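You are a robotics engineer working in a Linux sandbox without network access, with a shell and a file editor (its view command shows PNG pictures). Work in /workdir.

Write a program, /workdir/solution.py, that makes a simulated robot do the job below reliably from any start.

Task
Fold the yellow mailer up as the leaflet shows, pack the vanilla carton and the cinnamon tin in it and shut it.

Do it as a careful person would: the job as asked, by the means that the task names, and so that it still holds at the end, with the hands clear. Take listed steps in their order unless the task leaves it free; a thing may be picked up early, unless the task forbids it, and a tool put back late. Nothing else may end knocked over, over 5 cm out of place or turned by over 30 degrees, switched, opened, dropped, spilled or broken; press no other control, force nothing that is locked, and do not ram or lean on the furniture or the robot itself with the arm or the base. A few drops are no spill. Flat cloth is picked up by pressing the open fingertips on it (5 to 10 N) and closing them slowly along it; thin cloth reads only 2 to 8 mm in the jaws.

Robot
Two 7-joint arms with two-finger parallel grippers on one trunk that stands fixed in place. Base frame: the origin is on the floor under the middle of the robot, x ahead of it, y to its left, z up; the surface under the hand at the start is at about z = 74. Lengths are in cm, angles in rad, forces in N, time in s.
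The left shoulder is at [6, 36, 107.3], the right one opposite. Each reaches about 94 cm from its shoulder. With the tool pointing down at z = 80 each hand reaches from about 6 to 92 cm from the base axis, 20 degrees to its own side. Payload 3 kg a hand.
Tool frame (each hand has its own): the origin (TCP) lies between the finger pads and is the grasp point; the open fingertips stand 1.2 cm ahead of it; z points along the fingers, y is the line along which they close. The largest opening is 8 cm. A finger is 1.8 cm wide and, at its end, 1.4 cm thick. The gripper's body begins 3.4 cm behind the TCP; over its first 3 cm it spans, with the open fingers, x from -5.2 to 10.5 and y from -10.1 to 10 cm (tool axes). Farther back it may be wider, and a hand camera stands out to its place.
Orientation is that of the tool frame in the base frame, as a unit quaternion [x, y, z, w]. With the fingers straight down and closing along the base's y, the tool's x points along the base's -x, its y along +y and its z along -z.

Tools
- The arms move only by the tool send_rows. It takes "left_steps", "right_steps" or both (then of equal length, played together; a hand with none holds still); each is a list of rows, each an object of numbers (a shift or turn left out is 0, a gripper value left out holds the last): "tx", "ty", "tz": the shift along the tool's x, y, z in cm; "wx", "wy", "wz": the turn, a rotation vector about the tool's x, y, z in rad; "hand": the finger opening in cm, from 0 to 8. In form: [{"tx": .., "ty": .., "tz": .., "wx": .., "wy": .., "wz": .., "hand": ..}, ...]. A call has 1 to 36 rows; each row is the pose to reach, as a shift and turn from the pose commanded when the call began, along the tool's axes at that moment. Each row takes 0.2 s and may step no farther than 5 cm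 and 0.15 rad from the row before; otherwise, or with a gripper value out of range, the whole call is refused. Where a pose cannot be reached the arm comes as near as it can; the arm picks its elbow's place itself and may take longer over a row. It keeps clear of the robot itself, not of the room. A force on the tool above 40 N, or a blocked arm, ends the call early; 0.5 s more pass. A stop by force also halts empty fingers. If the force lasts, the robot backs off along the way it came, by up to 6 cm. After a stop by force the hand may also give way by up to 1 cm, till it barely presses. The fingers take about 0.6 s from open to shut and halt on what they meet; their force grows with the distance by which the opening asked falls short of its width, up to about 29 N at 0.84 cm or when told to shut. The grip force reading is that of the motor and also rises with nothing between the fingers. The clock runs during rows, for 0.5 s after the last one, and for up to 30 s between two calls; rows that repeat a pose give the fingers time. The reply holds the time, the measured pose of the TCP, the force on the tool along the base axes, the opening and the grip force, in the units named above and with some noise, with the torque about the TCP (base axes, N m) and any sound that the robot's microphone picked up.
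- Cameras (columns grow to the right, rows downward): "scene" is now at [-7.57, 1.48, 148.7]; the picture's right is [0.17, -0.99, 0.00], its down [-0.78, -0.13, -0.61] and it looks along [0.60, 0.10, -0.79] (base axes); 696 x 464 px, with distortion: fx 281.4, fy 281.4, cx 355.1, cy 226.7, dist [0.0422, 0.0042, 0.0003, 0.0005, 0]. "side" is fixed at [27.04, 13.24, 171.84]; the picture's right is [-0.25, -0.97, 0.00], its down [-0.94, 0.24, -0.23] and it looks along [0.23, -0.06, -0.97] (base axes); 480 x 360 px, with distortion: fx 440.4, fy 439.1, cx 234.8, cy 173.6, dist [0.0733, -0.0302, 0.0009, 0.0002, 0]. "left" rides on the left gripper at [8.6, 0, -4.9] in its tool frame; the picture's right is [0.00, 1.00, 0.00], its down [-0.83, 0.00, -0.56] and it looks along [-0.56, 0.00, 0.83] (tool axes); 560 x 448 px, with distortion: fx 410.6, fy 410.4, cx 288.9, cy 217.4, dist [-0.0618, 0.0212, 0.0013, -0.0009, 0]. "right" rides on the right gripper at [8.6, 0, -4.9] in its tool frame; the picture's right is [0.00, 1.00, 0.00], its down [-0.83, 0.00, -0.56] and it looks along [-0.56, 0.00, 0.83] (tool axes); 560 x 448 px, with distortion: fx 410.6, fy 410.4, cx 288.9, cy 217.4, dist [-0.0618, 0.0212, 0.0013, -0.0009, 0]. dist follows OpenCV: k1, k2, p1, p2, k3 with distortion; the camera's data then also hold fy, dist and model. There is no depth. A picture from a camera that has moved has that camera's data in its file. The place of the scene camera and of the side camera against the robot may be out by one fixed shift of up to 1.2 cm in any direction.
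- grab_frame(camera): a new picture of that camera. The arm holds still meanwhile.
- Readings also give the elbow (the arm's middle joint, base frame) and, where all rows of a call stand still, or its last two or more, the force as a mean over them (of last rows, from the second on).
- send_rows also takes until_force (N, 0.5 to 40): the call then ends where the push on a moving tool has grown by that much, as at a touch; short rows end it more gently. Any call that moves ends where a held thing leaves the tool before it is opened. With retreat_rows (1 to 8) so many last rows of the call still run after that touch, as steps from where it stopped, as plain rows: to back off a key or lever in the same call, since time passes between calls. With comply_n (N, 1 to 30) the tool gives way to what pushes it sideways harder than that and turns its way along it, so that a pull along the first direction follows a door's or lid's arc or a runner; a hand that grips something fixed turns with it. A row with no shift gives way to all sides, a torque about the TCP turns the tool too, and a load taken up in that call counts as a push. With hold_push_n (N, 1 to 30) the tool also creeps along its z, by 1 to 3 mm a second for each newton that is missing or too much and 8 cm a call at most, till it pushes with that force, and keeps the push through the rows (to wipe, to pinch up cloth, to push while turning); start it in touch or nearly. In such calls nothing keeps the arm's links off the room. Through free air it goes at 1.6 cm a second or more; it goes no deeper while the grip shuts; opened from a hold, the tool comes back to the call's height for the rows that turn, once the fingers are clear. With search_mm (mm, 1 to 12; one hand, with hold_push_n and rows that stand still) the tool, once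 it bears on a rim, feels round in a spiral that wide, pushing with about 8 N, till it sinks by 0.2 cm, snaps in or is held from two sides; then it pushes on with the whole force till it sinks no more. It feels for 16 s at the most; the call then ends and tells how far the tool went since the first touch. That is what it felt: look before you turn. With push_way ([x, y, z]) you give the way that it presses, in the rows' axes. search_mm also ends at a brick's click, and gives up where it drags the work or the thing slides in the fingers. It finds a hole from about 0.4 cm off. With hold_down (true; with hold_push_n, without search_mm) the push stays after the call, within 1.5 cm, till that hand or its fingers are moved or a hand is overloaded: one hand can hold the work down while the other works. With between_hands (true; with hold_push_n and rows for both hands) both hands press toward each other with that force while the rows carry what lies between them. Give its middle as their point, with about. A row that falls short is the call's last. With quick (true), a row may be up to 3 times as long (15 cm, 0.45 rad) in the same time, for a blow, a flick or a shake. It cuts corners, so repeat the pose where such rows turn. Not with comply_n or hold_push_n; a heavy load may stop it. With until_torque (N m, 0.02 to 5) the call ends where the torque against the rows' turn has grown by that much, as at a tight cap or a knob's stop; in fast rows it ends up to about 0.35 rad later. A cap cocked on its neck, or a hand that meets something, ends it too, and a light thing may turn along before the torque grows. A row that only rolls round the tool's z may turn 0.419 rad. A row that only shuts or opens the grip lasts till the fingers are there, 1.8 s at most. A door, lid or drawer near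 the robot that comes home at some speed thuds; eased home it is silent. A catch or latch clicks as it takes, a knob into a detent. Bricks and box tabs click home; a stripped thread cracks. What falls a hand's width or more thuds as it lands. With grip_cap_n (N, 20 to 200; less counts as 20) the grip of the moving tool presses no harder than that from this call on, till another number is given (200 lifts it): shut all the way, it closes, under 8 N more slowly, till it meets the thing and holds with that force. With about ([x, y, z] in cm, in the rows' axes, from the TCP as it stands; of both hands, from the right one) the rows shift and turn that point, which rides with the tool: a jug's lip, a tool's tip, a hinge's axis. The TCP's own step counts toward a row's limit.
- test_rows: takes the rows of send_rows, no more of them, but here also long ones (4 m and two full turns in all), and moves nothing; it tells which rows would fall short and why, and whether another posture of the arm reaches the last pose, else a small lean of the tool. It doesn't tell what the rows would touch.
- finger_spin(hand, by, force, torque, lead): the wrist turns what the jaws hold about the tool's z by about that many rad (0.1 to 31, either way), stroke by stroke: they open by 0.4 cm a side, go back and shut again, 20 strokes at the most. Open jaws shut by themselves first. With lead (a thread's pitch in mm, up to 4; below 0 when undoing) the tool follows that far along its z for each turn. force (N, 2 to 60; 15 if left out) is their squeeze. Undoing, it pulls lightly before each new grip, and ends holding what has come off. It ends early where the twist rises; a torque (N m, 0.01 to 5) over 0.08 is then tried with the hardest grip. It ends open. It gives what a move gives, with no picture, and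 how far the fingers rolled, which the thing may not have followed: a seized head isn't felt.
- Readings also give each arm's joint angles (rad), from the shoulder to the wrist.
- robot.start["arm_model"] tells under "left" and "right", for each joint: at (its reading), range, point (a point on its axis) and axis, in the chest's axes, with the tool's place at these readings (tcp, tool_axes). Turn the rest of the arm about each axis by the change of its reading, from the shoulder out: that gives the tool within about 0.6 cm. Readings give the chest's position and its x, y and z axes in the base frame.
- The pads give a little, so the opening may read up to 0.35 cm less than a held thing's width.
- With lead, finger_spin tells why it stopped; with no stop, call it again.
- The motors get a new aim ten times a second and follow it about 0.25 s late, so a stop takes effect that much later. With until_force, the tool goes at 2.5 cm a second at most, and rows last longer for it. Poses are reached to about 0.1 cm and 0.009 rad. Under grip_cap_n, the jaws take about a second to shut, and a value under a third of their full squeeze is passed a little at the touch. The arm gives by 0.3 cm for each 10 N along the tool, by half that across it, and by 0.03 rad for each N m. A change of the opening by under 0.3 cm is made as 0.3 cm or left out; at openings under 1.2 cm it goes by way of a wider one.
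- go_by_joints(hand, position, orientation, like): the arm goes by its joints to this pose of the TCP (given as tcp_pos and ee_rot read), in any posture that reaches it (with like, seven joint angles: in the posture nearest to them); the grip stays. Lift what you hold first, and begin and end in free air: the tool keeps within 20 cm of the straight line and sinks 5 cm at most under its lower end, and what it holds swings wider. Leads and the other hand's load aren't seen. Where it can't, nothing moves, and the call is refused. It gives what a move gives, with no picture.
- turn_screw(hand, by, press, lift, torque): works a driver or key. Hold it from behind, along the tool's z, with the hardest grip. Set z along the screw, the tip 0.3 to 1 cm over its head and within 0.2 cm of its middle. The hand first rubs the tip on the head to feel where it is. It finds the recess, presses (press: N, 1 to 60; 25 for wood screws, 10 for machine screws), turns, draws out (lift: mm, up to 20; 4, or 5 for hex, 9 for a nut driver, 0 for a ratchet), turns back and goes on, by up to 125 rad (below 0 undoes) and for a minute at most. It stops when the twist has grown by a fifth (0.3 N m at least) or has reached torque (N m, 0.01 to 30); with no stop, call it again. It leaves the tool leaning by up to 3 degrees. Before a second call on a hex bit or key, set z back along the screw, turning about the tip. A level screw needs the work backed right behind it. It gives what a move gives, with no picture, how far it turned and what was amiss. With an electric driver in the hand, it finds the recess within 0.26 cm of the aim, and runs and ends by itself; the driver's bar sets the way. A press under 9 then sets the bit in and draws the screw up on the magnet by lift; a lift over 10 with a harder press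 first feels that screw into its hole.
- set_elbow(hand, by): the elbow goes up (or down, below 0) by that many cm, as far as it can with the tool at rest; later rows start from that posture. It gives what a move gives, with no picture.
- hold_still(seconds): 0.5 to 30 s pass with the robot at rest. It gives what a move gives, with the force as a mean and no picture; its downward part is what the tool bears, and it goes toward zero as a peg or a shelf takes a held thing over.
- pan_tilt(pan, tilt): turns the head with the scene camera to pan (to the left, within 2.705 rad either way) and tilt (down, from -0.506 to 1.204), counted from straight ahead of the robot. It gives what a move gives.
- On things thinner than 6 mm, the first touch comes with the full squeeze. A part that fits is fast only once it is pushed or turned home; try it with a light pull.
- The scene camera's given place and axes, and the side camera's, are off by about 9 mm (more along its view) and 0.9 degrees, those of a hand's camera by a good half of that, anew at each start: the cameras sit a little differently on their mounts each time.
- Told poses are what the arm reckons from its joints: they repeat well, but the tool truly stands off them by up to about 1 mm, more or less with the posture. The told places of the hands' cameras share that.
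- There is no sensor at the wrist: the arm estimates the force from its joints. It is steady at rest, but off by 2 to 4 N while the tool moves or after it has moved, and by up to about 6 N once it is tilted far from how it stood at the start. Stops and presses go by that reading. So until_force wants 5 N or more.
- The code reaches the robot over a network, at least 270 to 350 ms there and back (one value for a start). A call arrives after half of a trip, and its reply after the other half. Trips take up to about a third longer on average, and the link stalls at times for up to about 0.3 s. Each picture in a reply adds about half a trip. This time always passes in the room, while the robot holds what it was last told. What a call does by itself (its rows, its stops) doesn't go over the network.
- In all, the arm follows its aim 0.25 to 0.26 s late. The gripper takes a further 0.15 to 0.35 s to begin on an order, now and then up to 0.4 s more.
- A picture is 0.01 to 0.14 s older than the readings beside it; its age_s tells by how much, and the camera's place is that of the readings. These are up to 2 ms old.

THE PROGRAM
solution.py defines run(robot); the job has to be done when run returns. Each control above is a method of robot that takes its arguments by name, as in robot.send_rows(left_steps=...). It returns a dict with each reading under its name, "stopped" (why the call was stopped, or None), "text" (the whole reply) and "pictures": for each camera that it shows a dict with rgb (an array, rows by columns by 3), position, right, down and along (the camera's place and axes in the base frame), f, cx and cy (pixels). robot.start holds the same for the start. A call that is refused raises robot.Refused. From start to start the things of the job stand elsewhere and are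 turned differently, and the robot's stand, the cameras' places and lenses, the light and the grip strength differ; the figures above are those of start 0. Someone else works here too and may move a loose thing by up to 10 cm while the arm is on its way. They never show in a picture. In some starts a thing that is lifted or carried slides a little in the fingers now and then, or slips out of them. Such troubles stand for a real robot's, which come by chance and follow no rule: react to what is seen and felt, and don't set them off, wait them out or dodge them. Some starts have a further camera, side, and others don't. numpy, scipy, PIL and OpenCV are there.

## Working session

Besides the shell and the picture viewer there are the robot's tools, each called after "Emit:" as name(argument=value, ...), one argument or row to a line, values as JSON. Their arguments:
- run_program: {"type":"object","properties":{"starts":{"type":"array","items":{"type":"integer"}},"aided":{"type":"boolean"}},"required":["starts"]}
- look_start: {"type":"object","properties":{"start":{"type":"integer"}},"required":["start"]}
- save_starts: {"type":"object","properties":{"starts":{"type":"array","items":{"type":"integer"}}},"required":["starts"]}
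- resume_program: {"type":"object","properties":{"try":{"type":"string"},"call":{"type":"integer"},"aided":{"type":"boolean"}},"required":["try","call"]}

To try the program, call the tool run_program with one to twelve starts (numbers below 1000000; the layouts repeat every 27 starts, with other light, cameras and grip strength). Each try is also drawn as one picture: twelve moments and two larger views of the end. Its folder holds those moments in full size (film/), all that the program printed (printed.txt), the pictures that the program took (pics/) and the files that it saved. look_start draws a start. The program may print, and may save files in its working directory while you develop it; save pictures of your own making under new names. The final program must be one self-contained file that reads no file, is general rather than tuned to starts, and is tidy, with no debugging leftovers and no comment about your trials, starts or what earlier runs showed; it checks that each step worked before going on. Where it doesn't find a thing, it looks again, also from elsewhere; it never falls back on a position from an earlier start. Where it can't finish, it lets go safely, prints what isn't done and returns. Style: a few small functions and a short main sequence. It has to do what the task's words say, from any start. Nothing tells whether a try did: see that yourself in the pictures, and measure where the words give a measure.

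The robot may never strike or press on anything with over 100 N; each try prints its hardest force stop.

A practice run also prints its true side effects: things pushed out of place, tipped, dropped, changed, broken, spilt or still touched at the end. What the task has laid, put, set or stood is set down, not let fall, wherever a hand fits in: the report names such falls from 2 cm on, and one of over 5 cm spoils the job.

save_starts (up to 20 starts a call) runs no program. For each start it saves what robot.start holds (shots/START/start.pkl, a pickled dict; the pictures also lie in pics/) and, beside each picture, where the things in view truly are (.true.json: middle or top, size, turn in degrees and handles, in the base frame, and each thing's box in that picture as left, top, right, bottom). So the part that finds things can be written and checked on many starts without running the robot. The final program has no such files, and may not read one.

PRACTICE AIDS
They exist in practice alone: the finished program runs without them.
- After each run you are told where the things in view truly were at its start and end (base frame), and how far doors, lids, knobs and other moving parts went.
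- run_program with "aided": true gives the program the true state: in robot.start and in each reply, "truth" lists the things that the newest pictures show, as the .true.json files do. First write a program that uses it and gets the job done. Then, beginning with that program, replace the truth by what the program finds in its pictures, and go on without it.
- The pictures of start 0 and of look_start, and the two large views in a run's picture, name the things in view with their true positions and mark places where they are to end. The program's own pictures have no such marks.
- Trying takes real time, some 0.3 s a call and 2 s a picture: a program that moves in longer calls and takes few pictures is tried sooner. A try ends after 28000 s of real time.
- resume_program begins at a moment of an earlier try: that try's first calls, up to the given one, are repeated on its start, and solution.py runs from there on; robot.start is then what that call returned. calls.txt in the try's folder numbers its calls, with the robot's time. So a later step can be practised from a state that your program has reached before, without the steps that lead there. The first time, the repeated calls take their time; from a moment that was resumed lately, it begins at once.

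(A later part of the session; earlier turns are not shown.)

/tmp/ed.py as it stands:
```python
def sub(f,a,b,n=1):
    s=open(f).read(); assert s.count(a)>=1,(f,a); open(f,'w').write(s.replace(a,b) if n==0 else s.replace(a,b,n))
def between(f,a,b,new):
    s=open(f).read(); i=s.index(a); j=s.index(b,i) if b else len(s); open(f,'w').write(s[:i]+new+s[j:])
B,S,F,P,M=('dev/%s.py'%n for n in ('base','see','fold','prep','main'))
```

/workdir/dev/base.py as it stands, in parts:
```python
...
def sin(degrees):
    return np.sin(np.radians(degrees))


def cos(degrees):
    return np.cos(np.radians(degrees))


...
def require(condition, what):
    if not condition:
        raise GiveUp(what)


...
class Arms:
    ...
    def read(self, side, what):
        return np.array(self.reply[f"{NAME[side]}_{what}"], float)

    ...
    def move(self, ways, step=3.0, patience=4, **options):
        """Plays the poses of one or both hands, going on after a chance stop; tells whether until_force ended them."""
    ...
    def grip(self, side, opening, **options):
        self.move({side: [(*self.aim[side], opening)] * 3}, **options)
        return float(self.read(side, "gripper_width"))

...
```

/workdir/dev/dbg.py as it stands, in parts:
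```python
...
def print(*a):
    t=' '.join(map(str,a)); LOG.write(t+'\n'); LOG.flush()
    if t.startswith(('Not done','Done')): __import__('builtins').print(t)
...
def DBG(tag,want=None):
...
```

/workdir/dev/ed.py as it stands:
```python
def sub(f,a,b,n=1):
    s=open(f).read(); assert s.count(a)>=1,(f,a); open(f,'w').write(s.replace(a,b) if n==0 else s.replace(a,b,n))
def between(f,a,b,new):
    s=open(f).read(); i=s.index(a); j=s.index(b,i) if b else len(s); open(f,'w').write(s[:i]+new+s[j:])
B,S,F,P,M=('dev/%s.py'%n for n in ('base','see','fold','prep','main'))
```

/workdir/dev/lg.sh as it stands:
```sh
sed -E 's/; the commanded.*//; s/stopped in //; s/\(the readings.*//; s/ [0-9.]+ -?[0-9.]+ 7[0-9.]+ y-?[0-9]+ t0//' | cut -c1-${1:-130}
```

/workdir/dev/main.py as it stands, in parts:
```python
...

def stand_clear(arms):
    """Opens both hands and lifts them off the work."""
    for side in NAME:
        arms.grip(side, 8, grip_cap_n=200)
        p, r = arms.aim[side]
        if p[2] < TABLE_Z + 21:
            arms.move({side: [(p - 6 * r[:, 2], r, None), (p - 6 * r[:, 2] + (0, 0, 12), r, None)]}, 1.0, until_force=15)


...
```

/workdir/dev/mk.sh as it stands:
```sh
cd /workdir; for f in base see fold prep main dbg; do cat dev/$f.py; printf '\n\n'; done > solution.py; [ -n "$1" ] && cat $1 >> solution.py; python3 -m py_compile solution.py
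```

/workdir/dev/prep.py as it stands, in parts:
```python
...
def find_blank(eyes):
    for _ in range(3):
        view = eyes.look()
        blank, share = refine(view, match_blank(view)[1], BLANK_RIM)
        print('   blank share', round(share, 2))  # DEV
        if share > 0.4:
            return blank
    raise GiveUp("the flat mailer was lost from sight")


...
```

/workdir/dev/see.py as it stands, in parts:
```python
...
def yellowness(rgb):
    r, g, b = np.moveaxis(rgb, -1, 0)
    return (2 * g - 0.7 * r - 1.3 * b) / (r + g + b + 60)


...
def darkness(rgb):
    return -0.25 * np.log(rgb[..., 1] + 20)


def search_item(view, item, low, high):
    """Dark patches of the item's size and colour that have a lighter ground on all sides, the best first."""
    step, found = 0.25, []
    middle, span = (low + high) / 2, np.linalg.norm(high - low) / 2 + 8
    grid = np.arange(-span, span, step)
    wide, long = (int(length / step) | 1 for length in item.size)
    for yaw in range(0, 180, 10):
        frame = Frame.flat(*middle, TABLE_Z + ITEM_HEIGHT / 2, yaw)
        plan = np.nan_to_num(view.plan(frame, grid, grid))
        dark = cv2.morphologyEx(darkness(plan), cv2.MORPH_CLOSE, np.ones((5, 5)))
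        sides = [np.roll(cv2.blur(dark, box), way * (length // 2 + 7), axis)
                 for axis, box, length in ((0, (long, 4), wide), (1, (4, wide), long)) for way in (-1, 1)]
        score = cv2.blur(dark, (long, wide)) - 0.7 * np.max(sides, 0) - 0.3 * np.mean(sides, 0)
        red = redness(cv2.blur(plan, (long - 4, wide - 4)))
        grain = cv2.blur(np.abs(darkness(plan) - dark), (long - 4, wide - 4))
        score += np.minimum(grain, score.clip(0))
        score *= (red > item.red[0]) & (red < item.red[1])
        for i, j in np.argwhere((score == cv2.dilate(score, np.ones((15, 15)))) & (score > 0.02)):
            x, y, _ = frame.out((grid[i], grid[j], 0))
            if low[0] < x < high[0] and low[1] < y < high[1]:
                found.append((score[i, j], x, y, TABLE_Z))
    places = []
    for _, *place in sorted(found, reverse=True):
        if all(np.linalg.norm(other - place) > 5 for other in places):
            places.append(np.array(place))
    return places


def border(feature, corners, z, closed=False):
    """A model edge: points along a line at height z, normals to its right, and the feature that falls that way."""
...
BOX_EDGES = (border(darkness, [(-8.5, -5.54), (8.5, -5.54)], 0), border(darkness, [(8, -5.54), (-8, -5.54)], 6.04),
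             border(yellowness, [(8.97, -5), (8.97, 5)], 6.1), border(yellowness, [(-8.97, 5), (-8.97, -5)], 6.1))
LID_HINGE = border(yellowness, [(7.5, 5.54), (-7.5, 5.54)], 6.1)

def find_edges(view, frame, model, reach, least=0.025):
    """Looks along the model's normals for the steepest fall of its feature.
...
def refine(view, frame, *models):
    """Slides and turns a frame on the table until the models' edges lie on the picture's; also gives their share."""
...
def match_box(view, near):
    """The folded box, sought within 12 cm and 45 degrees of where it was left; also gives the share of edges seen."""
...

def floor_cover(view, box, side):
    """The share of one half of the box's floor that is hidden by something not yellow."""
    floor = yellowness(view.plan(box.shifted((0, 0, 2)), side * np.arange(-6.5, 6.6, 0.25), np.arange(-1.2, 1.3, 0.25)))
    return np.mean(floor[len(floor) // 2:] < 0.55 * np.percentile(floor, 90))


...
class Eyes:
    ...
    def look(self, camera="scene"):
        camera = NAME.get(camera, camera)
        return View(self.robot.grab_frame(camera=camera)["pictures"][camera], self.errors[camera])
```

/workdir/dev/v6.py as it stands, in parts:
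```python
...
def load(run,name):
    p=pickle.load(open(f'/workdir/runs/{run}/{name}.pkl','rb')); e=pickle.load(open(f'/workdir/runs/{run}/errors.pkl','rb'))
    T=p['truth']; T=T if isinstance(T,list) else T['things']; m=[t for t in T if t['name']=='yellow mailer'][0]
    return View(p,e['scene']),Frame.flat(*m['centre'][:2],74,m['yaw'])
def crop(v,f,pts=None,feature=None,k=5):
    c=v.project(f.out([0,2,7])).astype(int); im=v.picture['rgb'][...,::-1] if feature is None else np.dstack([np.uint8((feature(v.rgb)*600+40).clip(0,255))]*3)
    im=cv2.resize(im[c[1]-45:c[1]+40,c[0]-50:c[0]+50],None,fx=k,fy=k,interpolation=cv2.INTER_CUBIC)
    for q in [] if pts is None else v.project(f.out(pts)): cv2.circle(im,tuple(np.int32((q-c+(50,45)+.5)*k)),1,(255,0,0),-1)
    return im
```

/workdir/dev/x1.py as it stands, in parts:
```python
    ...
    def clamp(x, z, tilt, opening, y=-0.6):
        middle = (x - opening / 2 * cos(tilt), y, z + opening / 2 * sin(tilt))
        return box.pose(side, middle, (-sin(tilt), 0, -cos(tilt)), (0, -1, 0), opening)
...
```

Emit:
resume_program(
  try="052_start55",
  call=167,
  aided=true,
)

```text
start 55: the program ran to its end; ended at 392 s after 21 calls; force stops 0; side effects: gift mailer front is still touched; gift mailer left back ear is still touched; picture: runs/056_start55/film.png
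truly, at the start (base frame, cm): yellow mailer middle [51.3, -7.3, 74.1], turned -63.0 degrees; vanilla carton middle [53.4, 16.3, 74.8], turned -77.0 degrees; yellow mailer inside top [51.7, -7.2, 74.3], turned -63.0 degrees; cinnamon tin middle [65.2, -36.1, 74.8], turned -43.0 degrees; yellow mailer right inner wall middle [59.6, -23.7, 74.1], turned to 0.0 degrees (shut 90.0, open 0.0); yellow mailer right wall top middle [58.1, -20.8, 74.1], turned to 0.0 degrees (shut 90.0, open 0.0); yellow mailer left lid wing middle [61.7, 8.9, 74.1], turned to 0.0 degrees (shut 90.0, open 0.0); yellow mailer right outer wall middle [56.7, -17.9, 74.1], turned to -0.0 degrees (shut 90.0, open 0.0); yellow mailer right front ear middle [48.9, -20.7, 74.1], turned to -0.0 degrees (shut 90.0, open 0.0); yellow mailer tuck flap middle [73.1, 3.6, 74.1], turned to -0.0 degrees (shut 90.0, open 0.0); yellow mailer lid middle [66.1, 0.1, 74.1], turned to -0.0 degrees (shut 90.0, open 0.0); yellow mailer left back ear middle [53.8, 6.1, 74.1], turned to 0.0 degrees (shut 90.0, open 0.0); yellow mailer right back ear middle [63.6, -13.3, 74.1], turned to 0.0 degrees (shut 90.0, open 0.0); yellow mailer back wall middle [58.8, -3.6, 74.1], turned to -0.0 degrees (shut 90.0, open 0.0); yellow mailer right lid wing middle [70.6, -8.7, 74.1], turned to 0.0 degrees (shut 90.0, open 0.0); yellow mailer left outer wall middle [46.0, 3.2, 74.1], turned to -0.0 degrees (shut 90.0, open 0.0)
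truly, at the end (base frame, cm): yellow mailer middle [50.2, -1.9, 74.2], turned -90.0 degrees; vanilla carton middle [66.8, 21.6, 74.8], turned -1.0 degrees; yellow mailer inside top [50.6, -1.9, 74.3], turned -90.0 degrees; cinnamon tin middle [66.7, -25.5, 74.8], turned -1.0 degrees; yellow mailer right inner wall middle [50.2, -10.0, 77.2], turned to 91.0 degrees (shut 90.0, open 0.0); yellow mailer right outer wall middle [50.2, -10.8, 77.2], turned to 89.5 degrees (shut 90.0, open 0.0); yellow mailer right wall top middle [50.2, -10.4, 80.1], turned to 88.3 degrees (shut 90.0, open 0.0); yellow mailer right front ear middle [47.2, -10.4, 77.0], turned to 89.5 degrees (shut 90.0, open 0.0); yellow mailer left front ear middle [44.8, 9.0, 77.0], turned to -1.4 degrees (shut 90.0, open 0.0); yellow mailer left outer wall middle [50.2, 9.9, 74.2], turned to 0.9 degrees (shut 90.0, open 0.0); yellow mailer front wall middle [44.8, -1.9, 77.1], turned to 90.2 degrees (shut 90.0, open 0.0); yellow mailer left wall top middle [50.3, 13.2, 74.3], turned to 0.0 degrees (shut 90.0, open 0.0); yellow mailer right lid wing middle [56.4, -11.8, 85.3], turned to 1.4 degrees (shut 90.0, open 0.0); yellow mailer back wall middle [55.9, -1.9, 77.1], turned to 85.1 degrees (shut 90.0, open 0.0); yellow mailer left inner wall middle [50.3, 16.4, 74.3], turned to 0.0 degrees (shut 90.0, open 0.0); yellow mailer lid middle [56.5, -1.9, 85.3], turned to 1.1 degrees (shut 90.0, open 0.0)
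truly, parts that move: yellow mailer right inner wall turns from 90 (shut) to 0 (open) degrees: 0 at the start, 0 to 104.7 on the way, 91 at the end; yellow mailer right wall top turns from 90 (shut) to 0 (open) degrees: 0 at the start, 0 to 98 on the way, 88.3 at the end; yellow mailer left lid wing turns from 90 (shut) to 0 (open) degrees: 0 at the start, 0 to 0 on the way, 0 at the end; yellow mailer right outer wall turns from 90 (shut) to 0 (open) degrees: -0 at the start, -0 to 90.4 on the way, 89.5 at the end; yellow mailer right front ear turns from 90 (shut) to 0 (open) degrees: -0 at the start, -0 to 90 on the way, 89.5 at the end; yellow mailer tuck flap turns from 90 (shut) to 0 (open) degrees: -0 at the start, -0 to -0 on the way, -0 at the end; yellow mailer lid turns from 90 (shut) to 0 (open) degrees: -0 at the start, -0 to 1.1 on the way, 1.1 at the end; yellow mailer left back ear turns from 90 (shut) to 0 (open) degrees: 0 at the start, 0 to 81.4 on the way, 80.8 at the end
135 row=88.9 rwt=98.0 riw=39.9 bw=87.0 fw=90.8 L 0,1,11 0.29 R 2,1,1 4.19
    z [-0.02  0.07  0.06] 0.8
  ! 373.2  ['stopped in row 13 (right hand): the held thing left the tool; the commanded pose is now the measured one']
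170 row=89.4 rwt=71.4 riw=102.4 bw=84.8 fw=90.4 L 0,0,11 0.29 R 0,4,1 1.46
    z [-0.01  0.1   0.02] 2.1
pressed row=89.4 rwt=71.6 riw=102.2 bw=84.9 fw=90.3 L -1,-1,10 0.29 R -3,2,18 1.44
    z [0.06 0.17 0.72] 0.9
squeezed row=89.6 rwt=70.4 riw=104.7 bw=85.0 fw=90.2 L 0,-1,8 0.29 R -4,0,18 1.3
    z [0.07 0.12 0.73] 27.5
loose row=89.7 rwt=75.5 riw=103.6 bw=85.0 fw=90.2 L -1,1,12 0.29 R 1,-1,0 1.54
    z [0.01 0.01 0.79] 0.1
  ~ 385.2 heard: click, click
up .05 row=90.3 rwt=88.8 riw=91.6 bw=85.1 fw=90.2 L 0,-1,11 0.29 R -3,0,14 1.54
    z [0.01 0.13 0.46] 0.0
down .15 row=90.4 rwt=88.8 riw=91.6 bw=85.1 fw=90.2 L 0,0,11 0.29 R -4,-1,16 1.54
    z [0.01 0.14 0.6 ] 0.0
down .15 row=90.4 rwt=89.5 riw=90.9 bw=85.1 fw=90.2 L 0,-1,10 0.29 R -6,-2,21 1.54
    z [0.01 0.13 0.75] 0.0
up row=89.5 rwt=88.3 riw=91.0 bw=85.1 fw=90.2 L -1,0,12 0.29 R 0,0,-1 1.54
    z [-0.01 -0.03 -0.06] 0.0
```

```bash
cd /workdir && python3 - <<'EOF'
exec(open('dev/ed.py').read())
between(F,"    arms.move({side: [clamp(9.2, 1.05, 0, 1.5)] * 2}, step=0.15); DBG('pressed')","    arms.grip(side, 3)\n    arms.move({side: [clamp(10, 9","""    for squeeze in (0.8, 0.6, 0.8, 0.4, 0.8, 0, 0.8):
        arms.move({side: [clamp(9.2, 1.4, 0, 1.5)] + [clamp(9.2, 1.0, 0, 1.5)] * 2}, step=0.15); DBG('pressed')
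        if arms.clicks >= clicks + 2:
            break
        arms.grip(side, squeeze); DBG('squeezed')
        arms.grip(side, 1.5); DBG('loose')
""")
EOF
sh dev/mk.sh dev/x2.py
```

```text
(no output)
```

Emit:
resume_program(
  try="052_start55",
  call=167,
  aided=true,
)

```text
start 55: the program ran to its end; ended at 762 s after 195 calls; force stops 0; side effects: none; picture: runs/057_start55/film.png
truly, at the start (base frame, cm): yellow mailer middle [51.3, -7.3, 74.1], turned -63.0 degrees; vanilla carton middle [53.4, 16.3, 74.8], turned -77.0 degrees; yellow mailer inside top [51.7, -7.2, 74.3], turned -63.0 degrees; cinnamon tin middle [65.2, -36.1, 74.8], turned -43.0 degrees; yellow mailer right inner wall middle [59.6, -23.7, 74.1], turned to 0.0 degrees (shut 90.0, open 0.0); yellow mailer right wall top middle [58.1, -20.8, 74.1], turned to 0.0 degrees (shut 90.0, open 0.0); yellow mailer left lid wing middle [61.7, 8.9, 74.1], turned to 0.0 degrees (shut 90.0, open 0.0); yellow mailer right outer wall middle [56.7, -17.9, 74.1], turned to -0.0 degrees (shut 90.0, open 0.0); yellow mailer right front ear middle [48.9, -20.7, 74.1], turned to -0.0 degrees (shut 90.0, open 0.0); yellow mailer tuck flap middle [73.1, 3.6, 74.1], turned to -0.0 degrees (shut 90.0, open 0.0); yellow mailer lid middle [66.1, 0.1, 74.1], turned to -0.0 degrees (shut 90.0, open 0.0); yellow mailer left back ear middle [53.8, 6.1, 74.1], turned to 0.0 degrees (shut 90.0, open 0.0); yellow mailer right back ear middle [63.6, -13.3, 74.1], turned to 0.0 degrees (shut 90.0, open 0.0); yellow mailer back wall middle [58.8, -3.6, 74.1], turned to -0.0 degrees (shut 90.0, open 0.0); yellow mailer right lid wing middle [70.6, -8.7, 74.1], turned to 0.0 degrees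 (shut 90.0, open 0.0); yellow mailer left outer wall middle [46.0, 3.2, 74.1], turned to -0.0 degrees (shut 90.0, open 0.0)
truly, at the end (base frame, cm): yellow mailer middle [49.8, -1.9, 74.1], turned -90.0 degrees; vanilla carton middle [50.3, 1.3, 75.1], turned 1.0 degrees; hinge pin middle [55.7, 36.5, 74.8], turned -90.0 degrees; drip tray middle [56.7, 46.0, 75.0], turned -90.0 degrees; heat dial middle [65.5, 33.5, 74.8], turned -90.0 degrees; overflow ring middle [72.0, 43.5, 74.5], turned -90.0 degrees; grater housing middle [62.5, -59.0, 79.0], turned -90.0 degrees; shredding drum middle [52.5, -59.5, 79.5], turned -90.0 degrees; yellow dish middle [42.0, -59.0, 76.1], turned -90.0 degrees; yellow mailer right wall top middle [49.8, -10.5, 80.0], turned to 93.7 degrees (shut 90.0, open 0.0); yellow mailer right outer wall middle [49.8, -10.8, 77.1], turned to 89.5 degrees (shut 90.0, open 0.0); yellow mailer right inner wall middle [49.8, -10.1, 77.1], turned to 85.6 degrees (shut 90.0, open 0.0); yellow mailer left wall top middle [49.7, 6.6, 80.1], turned to 83.2 degrees (shut 90.0, open 0.0); yellow mailer left outer wall middle [49.7, 6.9, 77.1], turned to 89.6 degrees (shut 90.0, open 0.0); grater column middle [43.5, -71.0, 77.7], turned -90.0 degrees; yellow mailer left inner wall middle [49.7, 6.2, 77.2], turned to 96.0 degrees (shut 90.0, open 0.0)
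truly, parts that move: yellow mailer right inner wall turns from 90 (shut) to 0 (open) degrees: 0 at the start, 0 to 108.6 on the way, 85.6 at the end; yellow mailer right wall top turns from 90 (shut) to 0 (open) degrees: 0 at the start, 0 to 98 on the way, 93.7 at the end; yellow mailer left lid wing turns from 90 (shut) to 0 (open) degrees: 0 at the start, 0 to 172 on the way, 101.8 at the end; yellow mailer right outer wall turns from 90 (shut) to 0 (open) degrees: -0 at the start, -0 to 90.4 on the way, 89.5 at the end; yellow mailer right front ear turns from 90 (shut) to 0 (open) degrees: -0 at the start, -0 to 90 on the way, 89.5 at the end; yellow mailer tuck flap turns from 90 (shut) to 0 (open) degrees: -0 at the start, -0 to 115.8 on the way, 91.2 at the end; yellow mailer lid turns from 90 (shut) to 0 (open) degrees: -0 at the start, -0.2 to 88.4 on the way, 88.4 at the end; yellow mailer left back ear turns from 90 (shut) to 0 (open) degrees: 0 at the start, 0 to 90 on the way, 89.5 at the end
Not done the lid is not seen to be shut
```

```bash
cd /workdir && sh dev/lg.sh 150 < runs/057_start55/log.txt
```

```text
  ! 375.4  ['row 13 (right hand): the held thing left the tool
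377 170 bw=83.6 fw=90.1 lbe=81 rbe=90 rfe=90 riw=108 row=90 rwt=70 L 0,1,12 0.29 R 0,-1,0 1.5 
380 pressed  L 1,1,9 0.29 R -7,-3,22 1.5 
382 squeezed rwt=69 L 1,1,10 0.29 R -4,-3,20 1.07 
386 loose riw=105 rwt=74 L 0,1,12 0.29 R 0,-1,1 1.54 
  ~ 388.5 heard: click, click
388 pressed riw=92 rwt=88 L 1,0,8 0.29 R -6,-1,16 1.54 
399 out err -0.10 0.30 yaw 0.0  L 0,2,11 0.29 R 1,0,0 3.02 
418 handed err -0.20 0.00 yaw 0.0 bw=87.7 rwt=87 L 0,0,0 2.98 R 0,0,0 0.29 
445 back err -0.20 0.00 yaw 0.0 lfe=86 low=23 L -1,1,0 5.98 R 1,-1,1 0.29 
456 raised 50.1 -1.8 74.3 y-90 t1 lbe=90 lfe=90 low=90 L 1,2,1 0.0 R 0,-2,1 0.29 
  ! 473.9  ['row 13 (left hand): the held thing left the tool
475 170 liw=102 lwt=72 L 0,0,0 1.39 R 1,1,1 0.29 
479 pressed  L -2,2,18 1.46 R 2,2,0 0.29 
481 squeezed  L -3,3,21 1.38 R 1,1,1 0.29 
484 loose liw=109 lwt=70 L 1,0,1 1.54 R 1,0,2 0.29 
487 pressed  L 0,4,17 1.54 R 2,-1,0 0.29 
490 squeezed lwt=73 L 0,6,17 0.93 R 2,-2,1 0.29 
492 loose liw=104 lwt=75 L 0,0,0 1.54 R 1,0,1 0.29 
  ~ 494.8 heard: click, click
495 pressed bw=89.2 liw=97 lwt=84 L 1,0,13 1.54 R 1,0,1 0.29 
505 out err -0.10 0.10 yaw 0.0  L -2,1,-1 3.02 R 1,0,0 0.29 
513 up err -0.10 0.10 yaw 0.0  L -2,1,0 3.02 R 1,0,1 8.0 
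521 tray err -0.10 0.10 yaw 0.0  L 0,1,0 3.02 R 0,-1,0 8.0 
   box [ 0.07 -0.34] 0.0 share 0.93 cover 0.00 0.00
521 found err -0.03 -0.24 yaw -0.0  L 0,1,0 3.02 R 0,-1,0 8.0 
   item vanilla carton 0.66 0.2 0.059 [66.78 21.52 74.  ] 88.0
   pick vanilla carton -92.0 0.0 2.9
544 lowered  L -1,1,0 2.9 R 1,-1,0 8.0  [vanilla 50.6 1.3 75.6 y1 t6]
553 packed  L 0,1,0 3.89 R 1,-1,0 8.0 
   box [-0.   -0.02] -0.0 share 0.93 cover 0.42 0.00
553 found err -0.03 -0.17 yaw -0.0  L 0,1,0 3.89 R 1,-1,0 8.0 
   box [-0.    0.01] -0.0 share 0.95 cover 0.42 0.00
553 found err -0.03 -0.16 yaw 0.0  L 0,1,0 3.89 R 1,-1,0 8.0 
   item cinnamon tin 0.81 0.46 0.045 [ 66.8  -25.38  74.  ] 90.0
   pick cinnamon tin -90.0 0.0 4.14
576 lowered  L 0,0,0 3.89 R 0,-1,-2 4.14  [cinnamo 50.4 -5.0 75.6 y-1 t6]
584 packed  L 0,1,0 3.89 R 0,0,0 5.14 
   box [ 0.02 -0.  ] 0.2 share 0.93 cover 0.39 0.67
584 found err -0.12 -0.16 yaw -0.1  L 0,1,0 3.89 R 0,0,0 5.14 
599 taken err -0.02 0.04 yaw -0.1  L -1,0,2 3.89 R 0,0,0 0.29 
618 wing3 bw=90.3 llw=172 L -1,1,1 0.7 R 1,-2,1 0.29 
636 tuck2 49.6 -1.7 74.4 y-87 t2 bw=87.8 l=13 llw=102 tf=60 L 14,5,12 5.9 R -11,-4,1 0.3 
651 up err 0.00 0.10 yaw 0.0 bw=90.2 l=3 tf=29 L 0,2,0 4.02 R 0,-1,1 7.97 
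   box [ 0.03 -0.22] 0.1 share 0.92 cover 0.45 0.74
658 found err 0.03 -0.12 yaw -0.1  L -1,2,-1 4.02 R 0,-1,0 7.97 
673 taken err -0.07 -0.02 yaw -0.1  L 0,1,1 0.29 R 0,-1,0 7.97 
687 wing3 rlw=172 L -1,3,1 0.29 R 0,-3,2 0.62 
704 up err -0.10 0.00 yaw 0.0 rlw=97 L -1,0,-1 7.97 R 1,0,-1 3.23 
   box [ 0.08 -0.18] 0.2 share 0.95 cover 0.43 0.71
711 found err -0.02 -0.18 yaw -0.2  L -1,0,1 7.97 R 0,0,0 3.23 
721 press riw=86 rwt=95 L -1,0,0 7.97 R 4,1,20 6.03 
731 shut1 bw=90.9 l=20 tf=114 L -1,2,9 4.22 R 3,1,19 6.03 
738 shut4 l=64 L -2,1,6 4.98 R 1,0,21 6.03 
748 shut6 fw=89.2 l=88 rwt=94 tf=91 L -3,1,6 7.52 R 1,0,2 6.03 
756 end  L 0,0,0 7.52 R 1,0,-1 6.03 
   lid 0.75
Not done the lid is not seen to be shut
```

View /workdir/runs/057_start55/film.png

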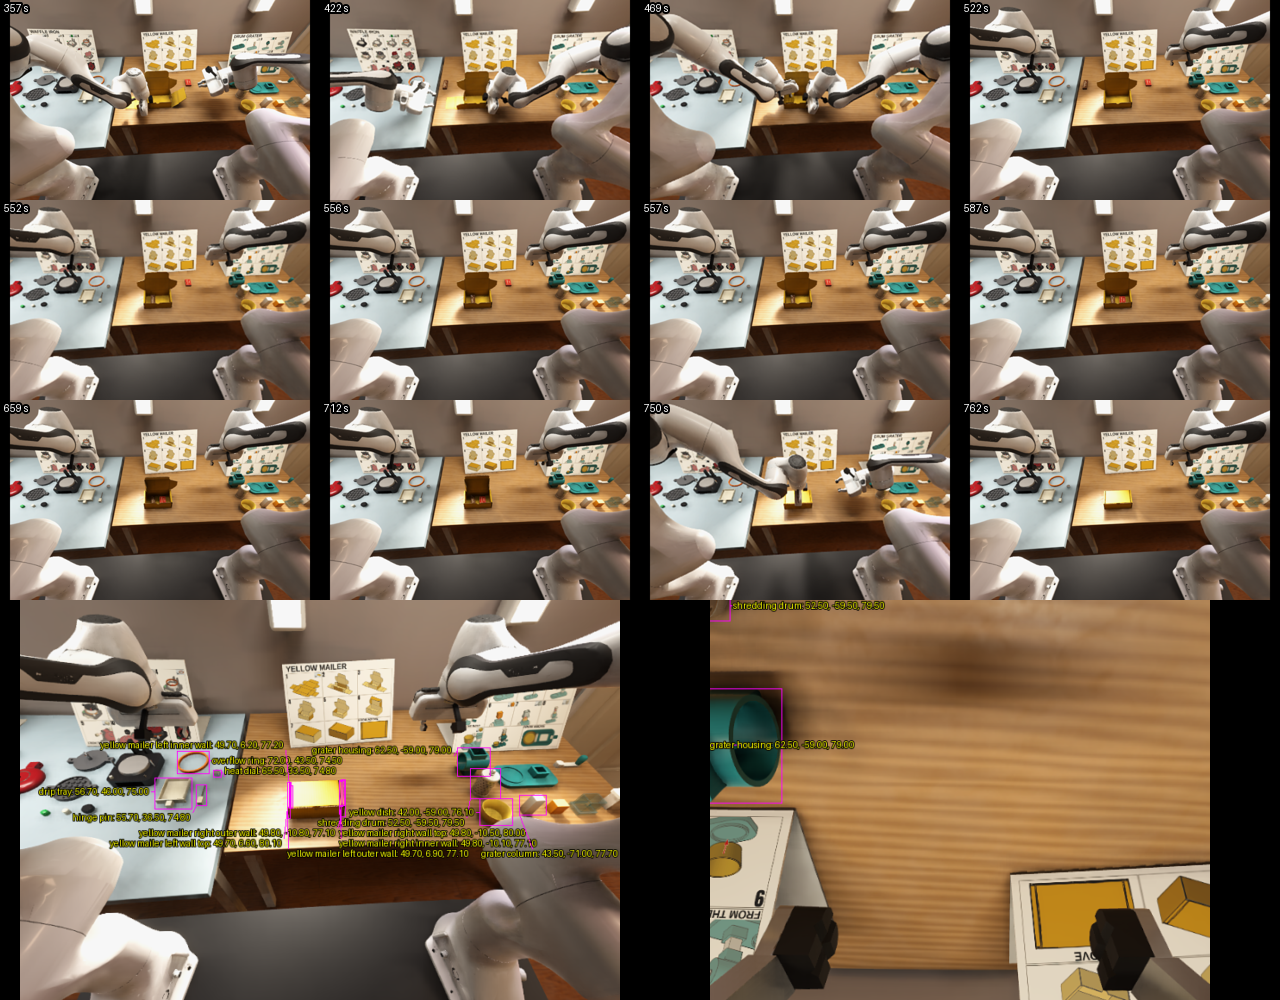

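```bash
cd /workdir && cat dev/v6.py; ls runs/*/end.pkl runs/*/tray.pkl runs/*/wing*.pkl runs/*/packed.pkl 2>/dev/null | tr '\n' ' '
```

```text
import sys,pickle,glob
for f in ('base','see'): exec(open(f'/workdir/dev/{f}.py').read())
def load(run,name):
    p=pickle.load(open(f'/workdir/runs/{run}/{name}.pkl','rb')); e=pickle.load(open(f'/workdir/runs/{run}/errors.pkl','rb'))
    T=p['truth']; T=T if isinstance(T,list) else T['things']; m=[t for t in T if t['name']=='yellow mailer'][0]
    return View(p,e['scene']),Frame.flat(*m['centre'][:2],74,m['yaw'])
def crop(v,f,pts=None,feature=None,k=5):
    c=v.project(f.out([0,2,7])).astype(int); im=v.picture['rgb'][...,::-1] if feature is None else np.dstack([np.uint8((feature(v.rgb)*600+40).clip(0,255))]*3)
    im=cv2.resize(im[c[1]-45:c[1]+40,c[0]-50:c[0]+50],None,fx=k,fy=k,interpolation=cv2.INTER_CUBIC)
    for q in [] if pts is None else v.project(f.out(pts)): cv2.circle(im,tuple(np.int32((q-c+(50,45)+.5)*k)),1,(255,0,0),-1)
    return im
runs/052_start54/end.pkl runs/052_start54/packed.pkl runs/052_start54/tray.pkl runs/052_start54/wing1.pkl runs/052_start54/wing2.pkl runs/052_start55/end.pkl runs/052_start55/packed.pkl runs/052_start55/tray.pkl runs/052_start55/wing1.pkl runs/052_start55/wing2.pkl runs/052_start56/end.pkl runs/052_start56/packed.pkl runs/052_start56/tray.pkl runs/052_start56/wing1.pkl runs/052_start56/wing2.pkl runs/052_start57/tray.pkl runs/052_start59/end.pkl runs/052_start59/packed.pkl runs/052_start59/tray.pkl runs/052_start59/wing1.pkl runs/052_start59/wing2.pkl runs/052_start61/end.pkl runs/052_start61/packed.pkl runs/052_start61/tray.pkl runs/052_start61/wing1.pkl runs/052_start61/wing2.pkl runs/052_start62/end.pkl runs/052_start62/packed.pkl runs/052_start62/tray.pkl runs/052_start62/wing1.pkl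 runs/052_start62/wing2.pkl runs/052_start64/end.pkl runs/052_start64/packed.pkl runs/052_start64/tray.pkl runs/052_start64/wing1.pkl runs/052_start64/wing2.pkl runs/052_start67/end.pkl runs/052_start67/packed.pkl runs/052_start67/tray.pkl runs/052_start67/wing1.pkl runs/052_start67/wing2.pkl runs/052_start73/end.pkl runs/052_start73/packed.pkl runs/052_start73/tray.pkl runs/052_start73/wing1.pkl runs/052_start73/wing2.pkl runs/052_start77/end.pkl runs/052_start77/packed.pkl runs/052_start77/tray.pkl runs/052_start77/wing1.pkl runs/052_start77/wing2.pkl runs/052_start80/end.pkl runs/052_start80/packed.pkl runs/052_start80/tray.pkl runs/052_start80/wing1.pkl runs/052_start80/wing2.pkl runs/057_start55/end.pkl runs/057_start55/packed.pkl runs/057_start55/wing-1.pkl runs/057_start55/wing1.pkl 
```

```bash
cd /workdir && cp runs/052_start55/errors.pkl runs/057_start55/ && cat > /tmp/a.py <<'EOF'
exec(open('/workdir/dev/v6.py').read())
def glow(rgb): return yellowness(rgb)-darkness(rgb)
def mk(f): return (BOX_EDGES[0],BOX_EDGES[1],border(f, [(8.97, -5), (8.97, 5)], 6.1), border(f, [(-8.97, 5), (-8.97, -5)], 6.1)), border(f, [(7.5, 5.54), (-7.5, 5.54)], 6.1)
ims=[]
for run,name in [('057_start55','end'),('057_start55','wing-1'),('057_start55','packed'),('052_start56','end'),('052_start56','wing2'),('052_start61','end'),('052_start61','wing2'),('052_start54','end'),('052_start62','end'),('052_start59','end')]:
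    try: v,f=load(run,name)
    except Exception as e: print(run,name,e); continue
    b=match_box(v,f)[0]; out=[]
    for ft in (yellowness,glow):
        E,H=mk(ft); out+=[refine(v,b,*E)[1],refine(v,b,*E,H)[1], len(find_edges(v,b,H,0.3)[0])/len(H[0])]
    print(run,name,np.round(out,2)); ims.append(crop(v,f,k=3))
cv2.imwrite('/tmp/a.png',np.vstack([np.hstack(ims[:5]),np.hstack(ims[5:10])]))
EOF
python3 /tmp/a.py
```

```text
057_start55 end [0.78 0.76 0.52 0.95 0.95 0.9 ]
057_start55 wing-1 [0.95 0.75 0.   0.95 0.75 0.05]
057_start55 packed [0.95 0.75 0.05 0.95 0.74 0.  ]
052_start56 end [0.93 0.95 0.71 0.93 0.95 0.62]
052_start56 wing2 [0.88 0.69 0.   0.88 0.69 0.  ]
052_start61 end [0.57 0.48 0.   0.54 0.49 0.  ]
052_start61 wing2 [0.53 0.41 0.1  0.51 0.43 0.05]
052_start54 end [0.16 0.13 0.   0.18 0.14 0.  ]
052_start62 end [0.58 0.47 0.   0.69 0.54 0.  ]
052_start59 end [0.41 0.4  0.29 0.35 0.47 0.  ]
```

View /tmp/a.png

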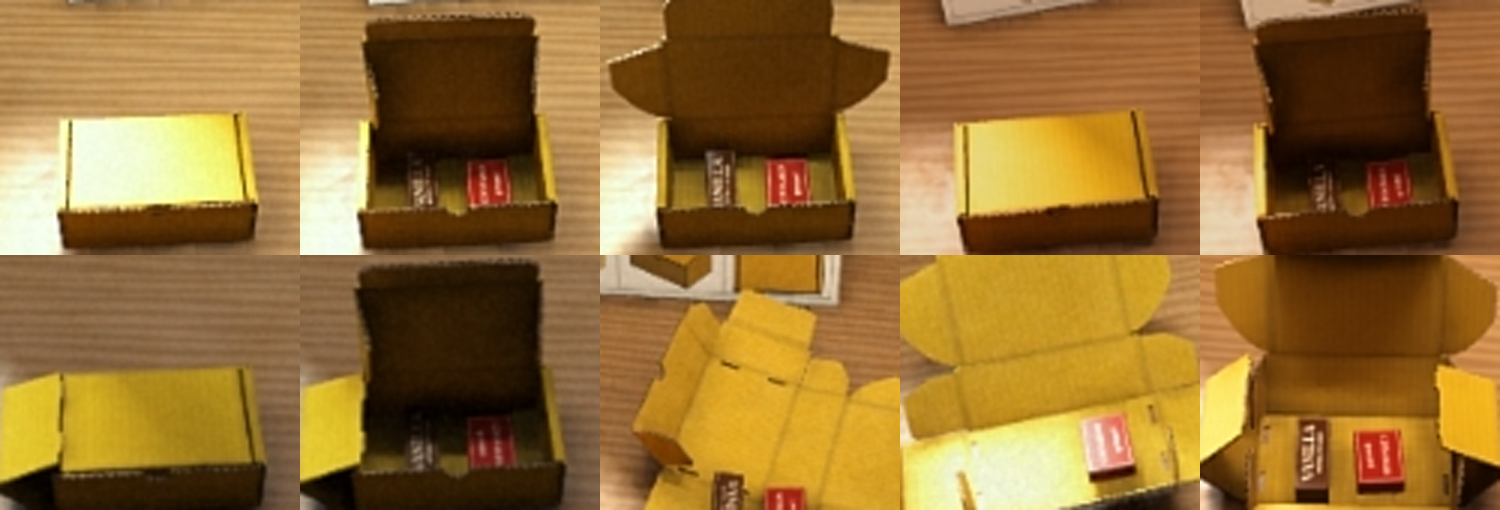

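```bash
cd /workdir && python3 - <<'EOF'
exec(open('dev/ed.py').read())
sub(S,"""def search_item(view""","""def glow(rgb):
    return yellowness(rgb) - darkness(rgb)


def search_item(view""")
sub(S,"border(yellowness, [(8.97, -5), (8.97, 5)], 6.1), border(yellowness, [(-8.97","border(glow, [(8.97, -5), (8.97, 5)], 6.1), border(glow, [(-8.97")
sub(S,"LID_HINGE = border(yellowness,","LID_HINGE = border(glow,")
sub(S,"""def floor_cover(""","""def looks_shut(view, near):
    \"\"\"Only a shut lid shows its hinge as an edge, and as clearly as the box's other edges.\"\"\"
    box, share = match_box(view, near)
    print('   lid', round(share, 2), round(refine(view, box, *BOX_EDGES, LID_HINGE)[1], 2))  # DEV
    return refine(view, box, *BOX_EDGES, LID_HINGE)[1] > max(0.89 * share, 0.55)


def floor_cover(""")
between(M,"    view = eyes.look()\n    print('   lid'","\n\ndef stand_clear","""    require(looks_shut(eyes.look(), box), "the lid is not seen to be shut")
""")
sub(F,"""    arms.grip(side, 3)
    arms.move({side: [clamp(10, 9, 0, 3)""","""    arms.grip(side, 3)
    arms.move({side: [clamp(9.95, 1.4, 0, 3), clamp(10.35, 1.4, -6, 3), clamp(10.35, 0.75, -6, 3)]}, step=0.3); DBG('seated')
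    arms.move({side: [clamp(10.35, 2.5, -6, 3), clamp(10, 9, 0, 3)""")
EOF
sh dev/mk.sh; python3 - <<'EOF'
import numpy as np
s=lambda d:np.sin(np.radians(d)); c=lambda d:np.cos(np.radians(d))
for x,z,t,o in ((9.2,1,0,1.5),(9.95,1.4,0,3),(10.35,0.75,-6,3)):
    m=np.array([x-o/2*c(t),z+o/2*s(t)]); print(m, m+4.6*np.array([s(t),c(t)]))
EOF
```

```text
[8.45 1.  ] [8.45 5.6 ]
[8.45 1.4 ] [8.45 6.  ]
[8.85821716 0.59320731] [8.37738623 5.16800802]
```

```bash
cd /workdir && python3 - <<'EOF'
exec(open('dev/ed.py').read())
sub(F,"[clamp(9.95, 1.4, 0, 3), clamp(10.35, 1.4, -6, 3), clamp(10.35, 0.75, -6, 3)]","[clamp(10.25, 1.8, -4, 3), clamp(10.25, 1.0, -4, 3)]")
sub(F,"clamp(10.35, 2.5, -6, 3), clamp(10, 9","clamp(10.25, 2.5, -4, 3), clamp(10, 9")
EOF
sh dev/mk.sh
```

```text
(no output)
```

Emit:
run_program(
  starts=[81,83,84,86,88,89,91,94,100,104,107,85],
  aided=true,
)

```text
start 81: the program ran to its end; ended at 292 s after 143 calls; force stops 0; side effects: none; picture: runs/058_start81/film.png
truly, at the start (base frame, cm): yellow mailer middle [48.8, 6.6, 74.1], turned -48.0 degrees; vanilla carton middle [51.8, 36.4, 74.8], turned 83.0 degrees; yellow mailer inside top [49.1, 6.9, 74.3], turned -48.0 degrees; cinnamon tin middle [51.8, -21.0, 74.8], turned 1.0 degrees; grater housing middle [57.5, -34.0, 79.0], turned -90.0 degrees; yellow mailer left lid wing middle [54.5, 25.1, 74.1], turned to 0.0 degrees (shut 90.0, open 0.0); yellow mailer tuck flap middle [66.9, 23.0, 74.1], turned to -0.0 degrees (shut 90.0, open 0.0); leaflet middle [84.6, 21.4, 87.3], turned -97.0 degrees; yellow mailer right inner wall middle [61.0, -7.0, 74.1], turned to 0.0 degrees (shut 90.0, open 0.0); shredding drum middle [47.5, -34.5, 79.5], turned -90.0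 degrees; yellow mailer lid middle [61.1, 17.7, 74.1], turned to -0.0 degrees (shut 90.0, open 0.0); yellow mailer right wall top middle [58.9, -4.6, 74.1], turned to 0.0 degrees (shut 90.0, open 0.0); yellow mailer right front ear middle [49.9, -6.9, 74.1], turned to -0.0 degrees (shut 90.0, open 0.0); yellow mailer right outer wall middle [56.7, -2.1, 74.1], turned to -0.0 degrees (shut 90.0, open 0.0); yellow mailer left back ear middle [47.6, 20.2, 74.1], turned to 0.0 degrees (shut 90.0, open 0.0); yellow mailer back wall middle [55.0, 12.2, 74.1], turned to -0.0 degrees (shut 90.0, open 0.0)
truly, at the end (base frame, cm): yellow mailer middle [47.7, 2.5, 74.2], turned -90.0 degrees; vanilla carton middle [61.8, 29.5, 74.8], turned -174.0 degrees; yellow mailer inside top [48.1, 2.5, 74.3], turned -90.0 degrees; cinnamon tin middle [63.8, -18.2, 74.8], turned -89.0 degrees; yellow mailer left front ear middle [40.5, 13.4, 76.4], turned to 0.0 degrees (shut 90.0, open 0.0); yellow mailer front wall middle [40.4, 2.5, 76.5], turned to 51.4 degrees (shut 90.0, open 0.0); yellow mailer left outer wall middle [47.7, 14.3, 74.2], turned to -0.1 degrees (shut 90.0, open 0.0); yellow mailer left wall top middle [47.7, 17.6, 74.2], turned to 0.0 degrees (shut 90.0, open 0.0); yellow mailer right front ear middle [42.3, -6.3, 77.8], turned to 82.4 degrees (shut 90.0, open 0.0); yellow mailer left inner wall middle [47.7, 20.8, 74.2], turned to 0.0 degrees (shut 90.0, open 0.0); yellow mailer left back ear middle [55.9, 13.3, 74.2], turned to 0.5 degrees (shut 90.0, open 0.0); yellow mailer back wall middle [56.0, 2.5, 74.2], turned to 0.1 degrees (shut 90.0, open 0.0); yellow mailer right outer wall middle [47.6, -9.3, 74.2], turned to 0.4 degrees (shut 90.0, open 0.0);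 yellow mailer right wall top middle [47.6, -12.6, 74.2], turned to 0.0 degrees (shut 90.0, open 0.0); yellow mailer right back ear middle [55.8, -8.4, 74.2], turned to 1.2 degrees (shut 90.0, open 0.0); yellow mailer right inner wall middle [47.6, -15.8, 74.2], turned to 0.0 degrees (shut 90.0, open 0.0)
truly, parts that move: yellow mailer left lid wing turns from 90 (shut) to 0 (open) degrees: 0 at the start, 0 to 0.3 on the way, 0.3 at the end; yellow mailer tuck flap turns from 90 (shut) to 0 (open) degrees: -0 at the start, -0 to 1.8 on the way, 1.8 at the end; yellow mailer right inner wall turns from 90 (shut) to 0 (open) degrees: 0 at the start, 0 to 0 on the way, 0 at the end; yellow mailer lid turns from 90 (shut) to 0 (open) degrees: -0 at the start, -0 to 6.2 on the way, 0.1 at the end; yellow mailer right wall top turns from 90 (shut) to 0 (open) degrees: 0 at the start, 0 to 0 on the way, 0 at the end; yellow mailer right front ear turns from 90 (shut) to 0 (open) degrees: -0 at the start, -0 to 160.1 on the way, 82.4 at the end; yellow mailer right outer wall turns from 90 (shut) to 0 (open) degrees: -0 at the start, -0 to 2.2 on the way, 0.4 at the end; yellow mailer left back ear turns from 90 (shut) to 0 (open) degrees: 0 at the start, 0 to 0.6 on the way, 0.5 at the end
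Not done: fold the mailer, pack the vanilla carton, pack the cinnamon tin, shut the mailer (the front wall could not be handed over).

start 83: the program ran to its end; ended at 945 s after 458 calls; force stops 1, the hardest at 44 N; side effects: none; picture: runs/058_start83/film.png
truly, at the start (base frame, cm): yellow mailer middle [53.1, -8.4, 74.1], turned 108.0 degrees; vanilla carton middle [62.0, 23.1, 74.8], turned -94.0 degrees; yellow mailer inside top [52.7, -8.5, 74.3], turned 108.0 degrees; cinnamon tin middle [53.4, -35.5, 74.8], turned 124.0 degrees; yellow mailer left lid wing middle [40.5, -23.0, 74.1], turned to 0.0 degrees (shut 90.0, open 0.0); yellow mailer left back ear middle [48.8, -21.3, 74.1], turned to 0.0 degrees (shut 90.0, open 0.0); yellow mailer left inner wall middle [58.9, -25.8, 74.1], turned to 0.0 degrees (shut 90.0, open 0.0); yellow mailer left wall top middle [57.9, -22.7, 74.1], turned to 0.0 degrees (shut 90.0, open 0.0); yellow mailer right front ear middle [57.5, 4.5, 74.1], turned to -0.0 degrees (shut 90.0, open 0.0); yellow mailer left outer wall middle [56.9, -19.6, 74.1], turned to -0.0 degrees (shut 90.0, open 0.0); yellow mailer lid middle [37.4, -13.6, 74.1], turned to -0.0 degrees (shut 90.0, open 0.0); yellow mailer back wall middle [45.2, -11.0, 74.1], turned to -0.0 degrees (shut 90.0, open 0.0); yellow mailer tuck flap middle [30.0, -16.1, 74.1], turned to -0.0 degrees (shut 90.0, open 0.0); shredding drum middle [52.5, -54.5, 79.5], turned -90.0 degrees; yellow mailer right inner wall middle [47.3, 9.0, 74.1], turned to 0.0 degrees (shut 90.0, open 0.0); yellow mailer right wall top middle [48.3, 5.9, 74.1], turned to 0.0 degrees (shut 90.0, open 0.0)
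truly, at the end (base frame, cm): vanilla carton middle [49.2, 1.1, 75.1], turned 1.0 degrees; heat dial middle [65.5, 38.5, 74.8], turned -90.0 degrees; hinge pin middle [55.7, 41.5, 74.8], turned -90.0 degrees; grater housing middle [62.5, -54.0, 79.0], turned -90.0 degrees; shredding drum middle [52.5, -54.5, 79.5], turned -90.0 degrees; drip tray middle [56.7, 51.0, 75.0], turned -90.0 degrees; overflow ring middle [72.0, 48.5, 74.5], turned -90.0 degrees; yellow dish middle [42.0, -54.0, 76.1], turned -90.0 degrees; yellow mailer right wall top middle [49.3, -10.4, 80.0], turned to 93.8 degrees (shut 90.0, open 0.0); grater column middle [43.5, -66.0, 77.7], turned -90.0 degrees; yellow mailer right outer wall middle [49.3, -10.7, 77.1], turned to 89.6 degrees (shut 90.0, open 0.0); yellow mailer right inner wall middle [49.3, -10.0, 77.1], turned to 85.5 degrees (shut 90.0, open 0.0); yellow mailer left wall top middle [49.1, 6.7, 80.1], turned to 87.1 degrees (shut 90.0, open 0.0); grater base middle [58.5, -73.0, 76.0], turned -90.0 degrees; yellow mailer left outer wall middle [49.1, 7.0, 77.1], turned to 89.5 degrees (shut 90.0, open 0.0); yellow mailer left inner wall middle [49.1, 6.3, 77.2], turned to 92.2 degrees (shut 90.0, open 0.0)
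truly, parts that move: yellow mailer left lid wing turns from 90 (shut) to 0 (open) degrees: 0 at the start, 0 to 172 on the way, 96.3 at the end; yellow mailer left back ear turns from 90 (shut) to 0 (open) degrees: 0 at the start, -0.1 to 157.1 on the way, 89.5 at the end; yellow mailer left inner wall turns from 90 (shut) to 0 (open) degrees: 0 at the start, 0 to 109.4 on the way, 92.2 at the end; yellow mailer left wall top turns from 90 (shut) to 0 (open) degrees: 0 at the start, 0 to 87.1 on the way, 87.1 at the end; yellow mailer right front ear turns from 90 (shut) to 0 (open) degrees: -0 at the start, -0 to 165.5 on the way, 89.5 at the end; yellow mailer left outer wall turns from 90 (shut) to 0 (open) degrees: -0 at the start, -3.7 to 90.4 on the way, 89.5 at the end; yellow mailer lid turns from 90 (shut) to 0 (open) degrees: -0 at the start, -0.8 to 88.5 on the way, 88.5 at the end; yellow mailer back wall turns from 90 (shut) to 0 (open) degrees: -0 at the start, -0.1 to 138.3 on the way, 91.2 at the end
Done: the mailer is folded, packed and shut.

start 84: the program ran to its end; ended at 687 s after 329 calls; force stops 2, the hardest at 59 N; side effects: none; picture: runs/058_start84/film.png
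truly, at the start (base frame, cm): yellow mailer middle [57.2, -0.7, 74.1], turned -170.0 degrees; vanilla carton middle [61.2, 23.0, 74.8], turned -158.0 degrees; yellow mailer inside top [57.2, -1.1, 74.3], turned -170.0 degrees; cinnamon tin middle [56.0, -35.6, 74.8], turned -91.0 degrees; yellow mailer front wall middle [55.7, 7.5, 74.1], turned to 0.0 degrees (shut 90.0, open 0.0); yellow mailer right front ear middle [45.0, 5.4, 74.1], turned to -0.0 degrees (shut 90.0, open 0.0); yellow mailer right lid wing middle [50.4, -18.8, 74.1], turned to 0.0 degrees (shut 90.0, open 0.0); hinge pin middle [60.7, 41.5, 74.8], turned -90.0 degrees; yellow mailer right back ear middle [47.9, -10.7, 74.1], turned to 0.0 degrees (shut 90.0, open 0.0); yellow mailer left front ear middle [66.4, 9.3, 74.1], turned to -0.0 degrees (shut 90.0, open 0.0); yellow mailer lid middle [60.1, -17.0, 74.1], turned to -0.0 degrees (shut 90.0, open 0.0); yellow mailer tuck flap middle [61.4, -24.7, 74.1], turned to -0.0 degrees (shut 90.0, open 0.0); yellow mailer back wall middle [58.6, -9.0, 74.1], turned to -0.0 degrees (shut 90.0, open 0.0); heat dial middle [70.5, 38.5, 74.8], turned -90.0 degrees; yellow mailer right wall top middle [42.3, -3.4, 74.1], turned to -0.0 degrees (shut 90.0, open 0.0); yellow mailer right outer wall middle [45.5, -2.8, 74.1], turned to -0.0 degrees (shut 90.0, open 0.0)
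truly, at the end (base frame, cm): yellow mailer middle [49.8, -3.9, 74.1], turned -84.0 degrees; vanilla carton middle [50.4, 23.6, 74.8], turned -179.0 degrees; yellow mailer inside top [50.2, -3.9, 74.3], turned -84.0 degrees; cinnamon tin middle [71.7, -24.9, 74.8], turned -179.0 degrees; yellow mailer tuck flap middle [55.4, -3.4, 93.1], turned to -0.0 degrees (shut 90.0, open 0.0); yellow mailer lid middle [55.3, -3.4, 85.3], turned to -0.1 degrees (shut 90.0, open 0.0); yellow mailer right lid wing middle [56.3, -13.2, 85.3], turned to 1.3 degrees (shut 90.0, open 0.0); yellow mailer right wall top middle [50.7, -12.4, 80.0], turned to 91.8 degrees (shut 90.0, open 0.0); yellow mailer left lid wing middle [54.3, 6.4, 85.3], turned to 0.2 degrees (shut 90.0, open 0.0); yellow mailer front wall middle [44.5, -4.5, 77.1], turned to 90.9 degrees (shut 90.0, open 0.0); yellow mailer left wall top middle [49.0, 4.5, 80.0], turned to 92.0 degrees (shut 90.0, open 0.0); shredding drum middle [57.5, -54.5, 79.5], turned -90.0 degrees; yellow mailer right inner wall middle [50.7, -12.0, 77.1], turned to 87.5 degrees (shut 90.0, open 0.0); yellow mailer right outer wall middle [50.7, -12.7, 77.1], turned to 89.5 degrees (shut 90.0, open 0.0); yellow mailer back wall middle [55.2, -3.4, 77.1], turned to 89.4 degrees (shut 90.0, open 0.0); yellow mailer right back ear middle [53.7, -12.1, 77.0], turned to 89.5 degrees (shut 90.0, open 0.0)
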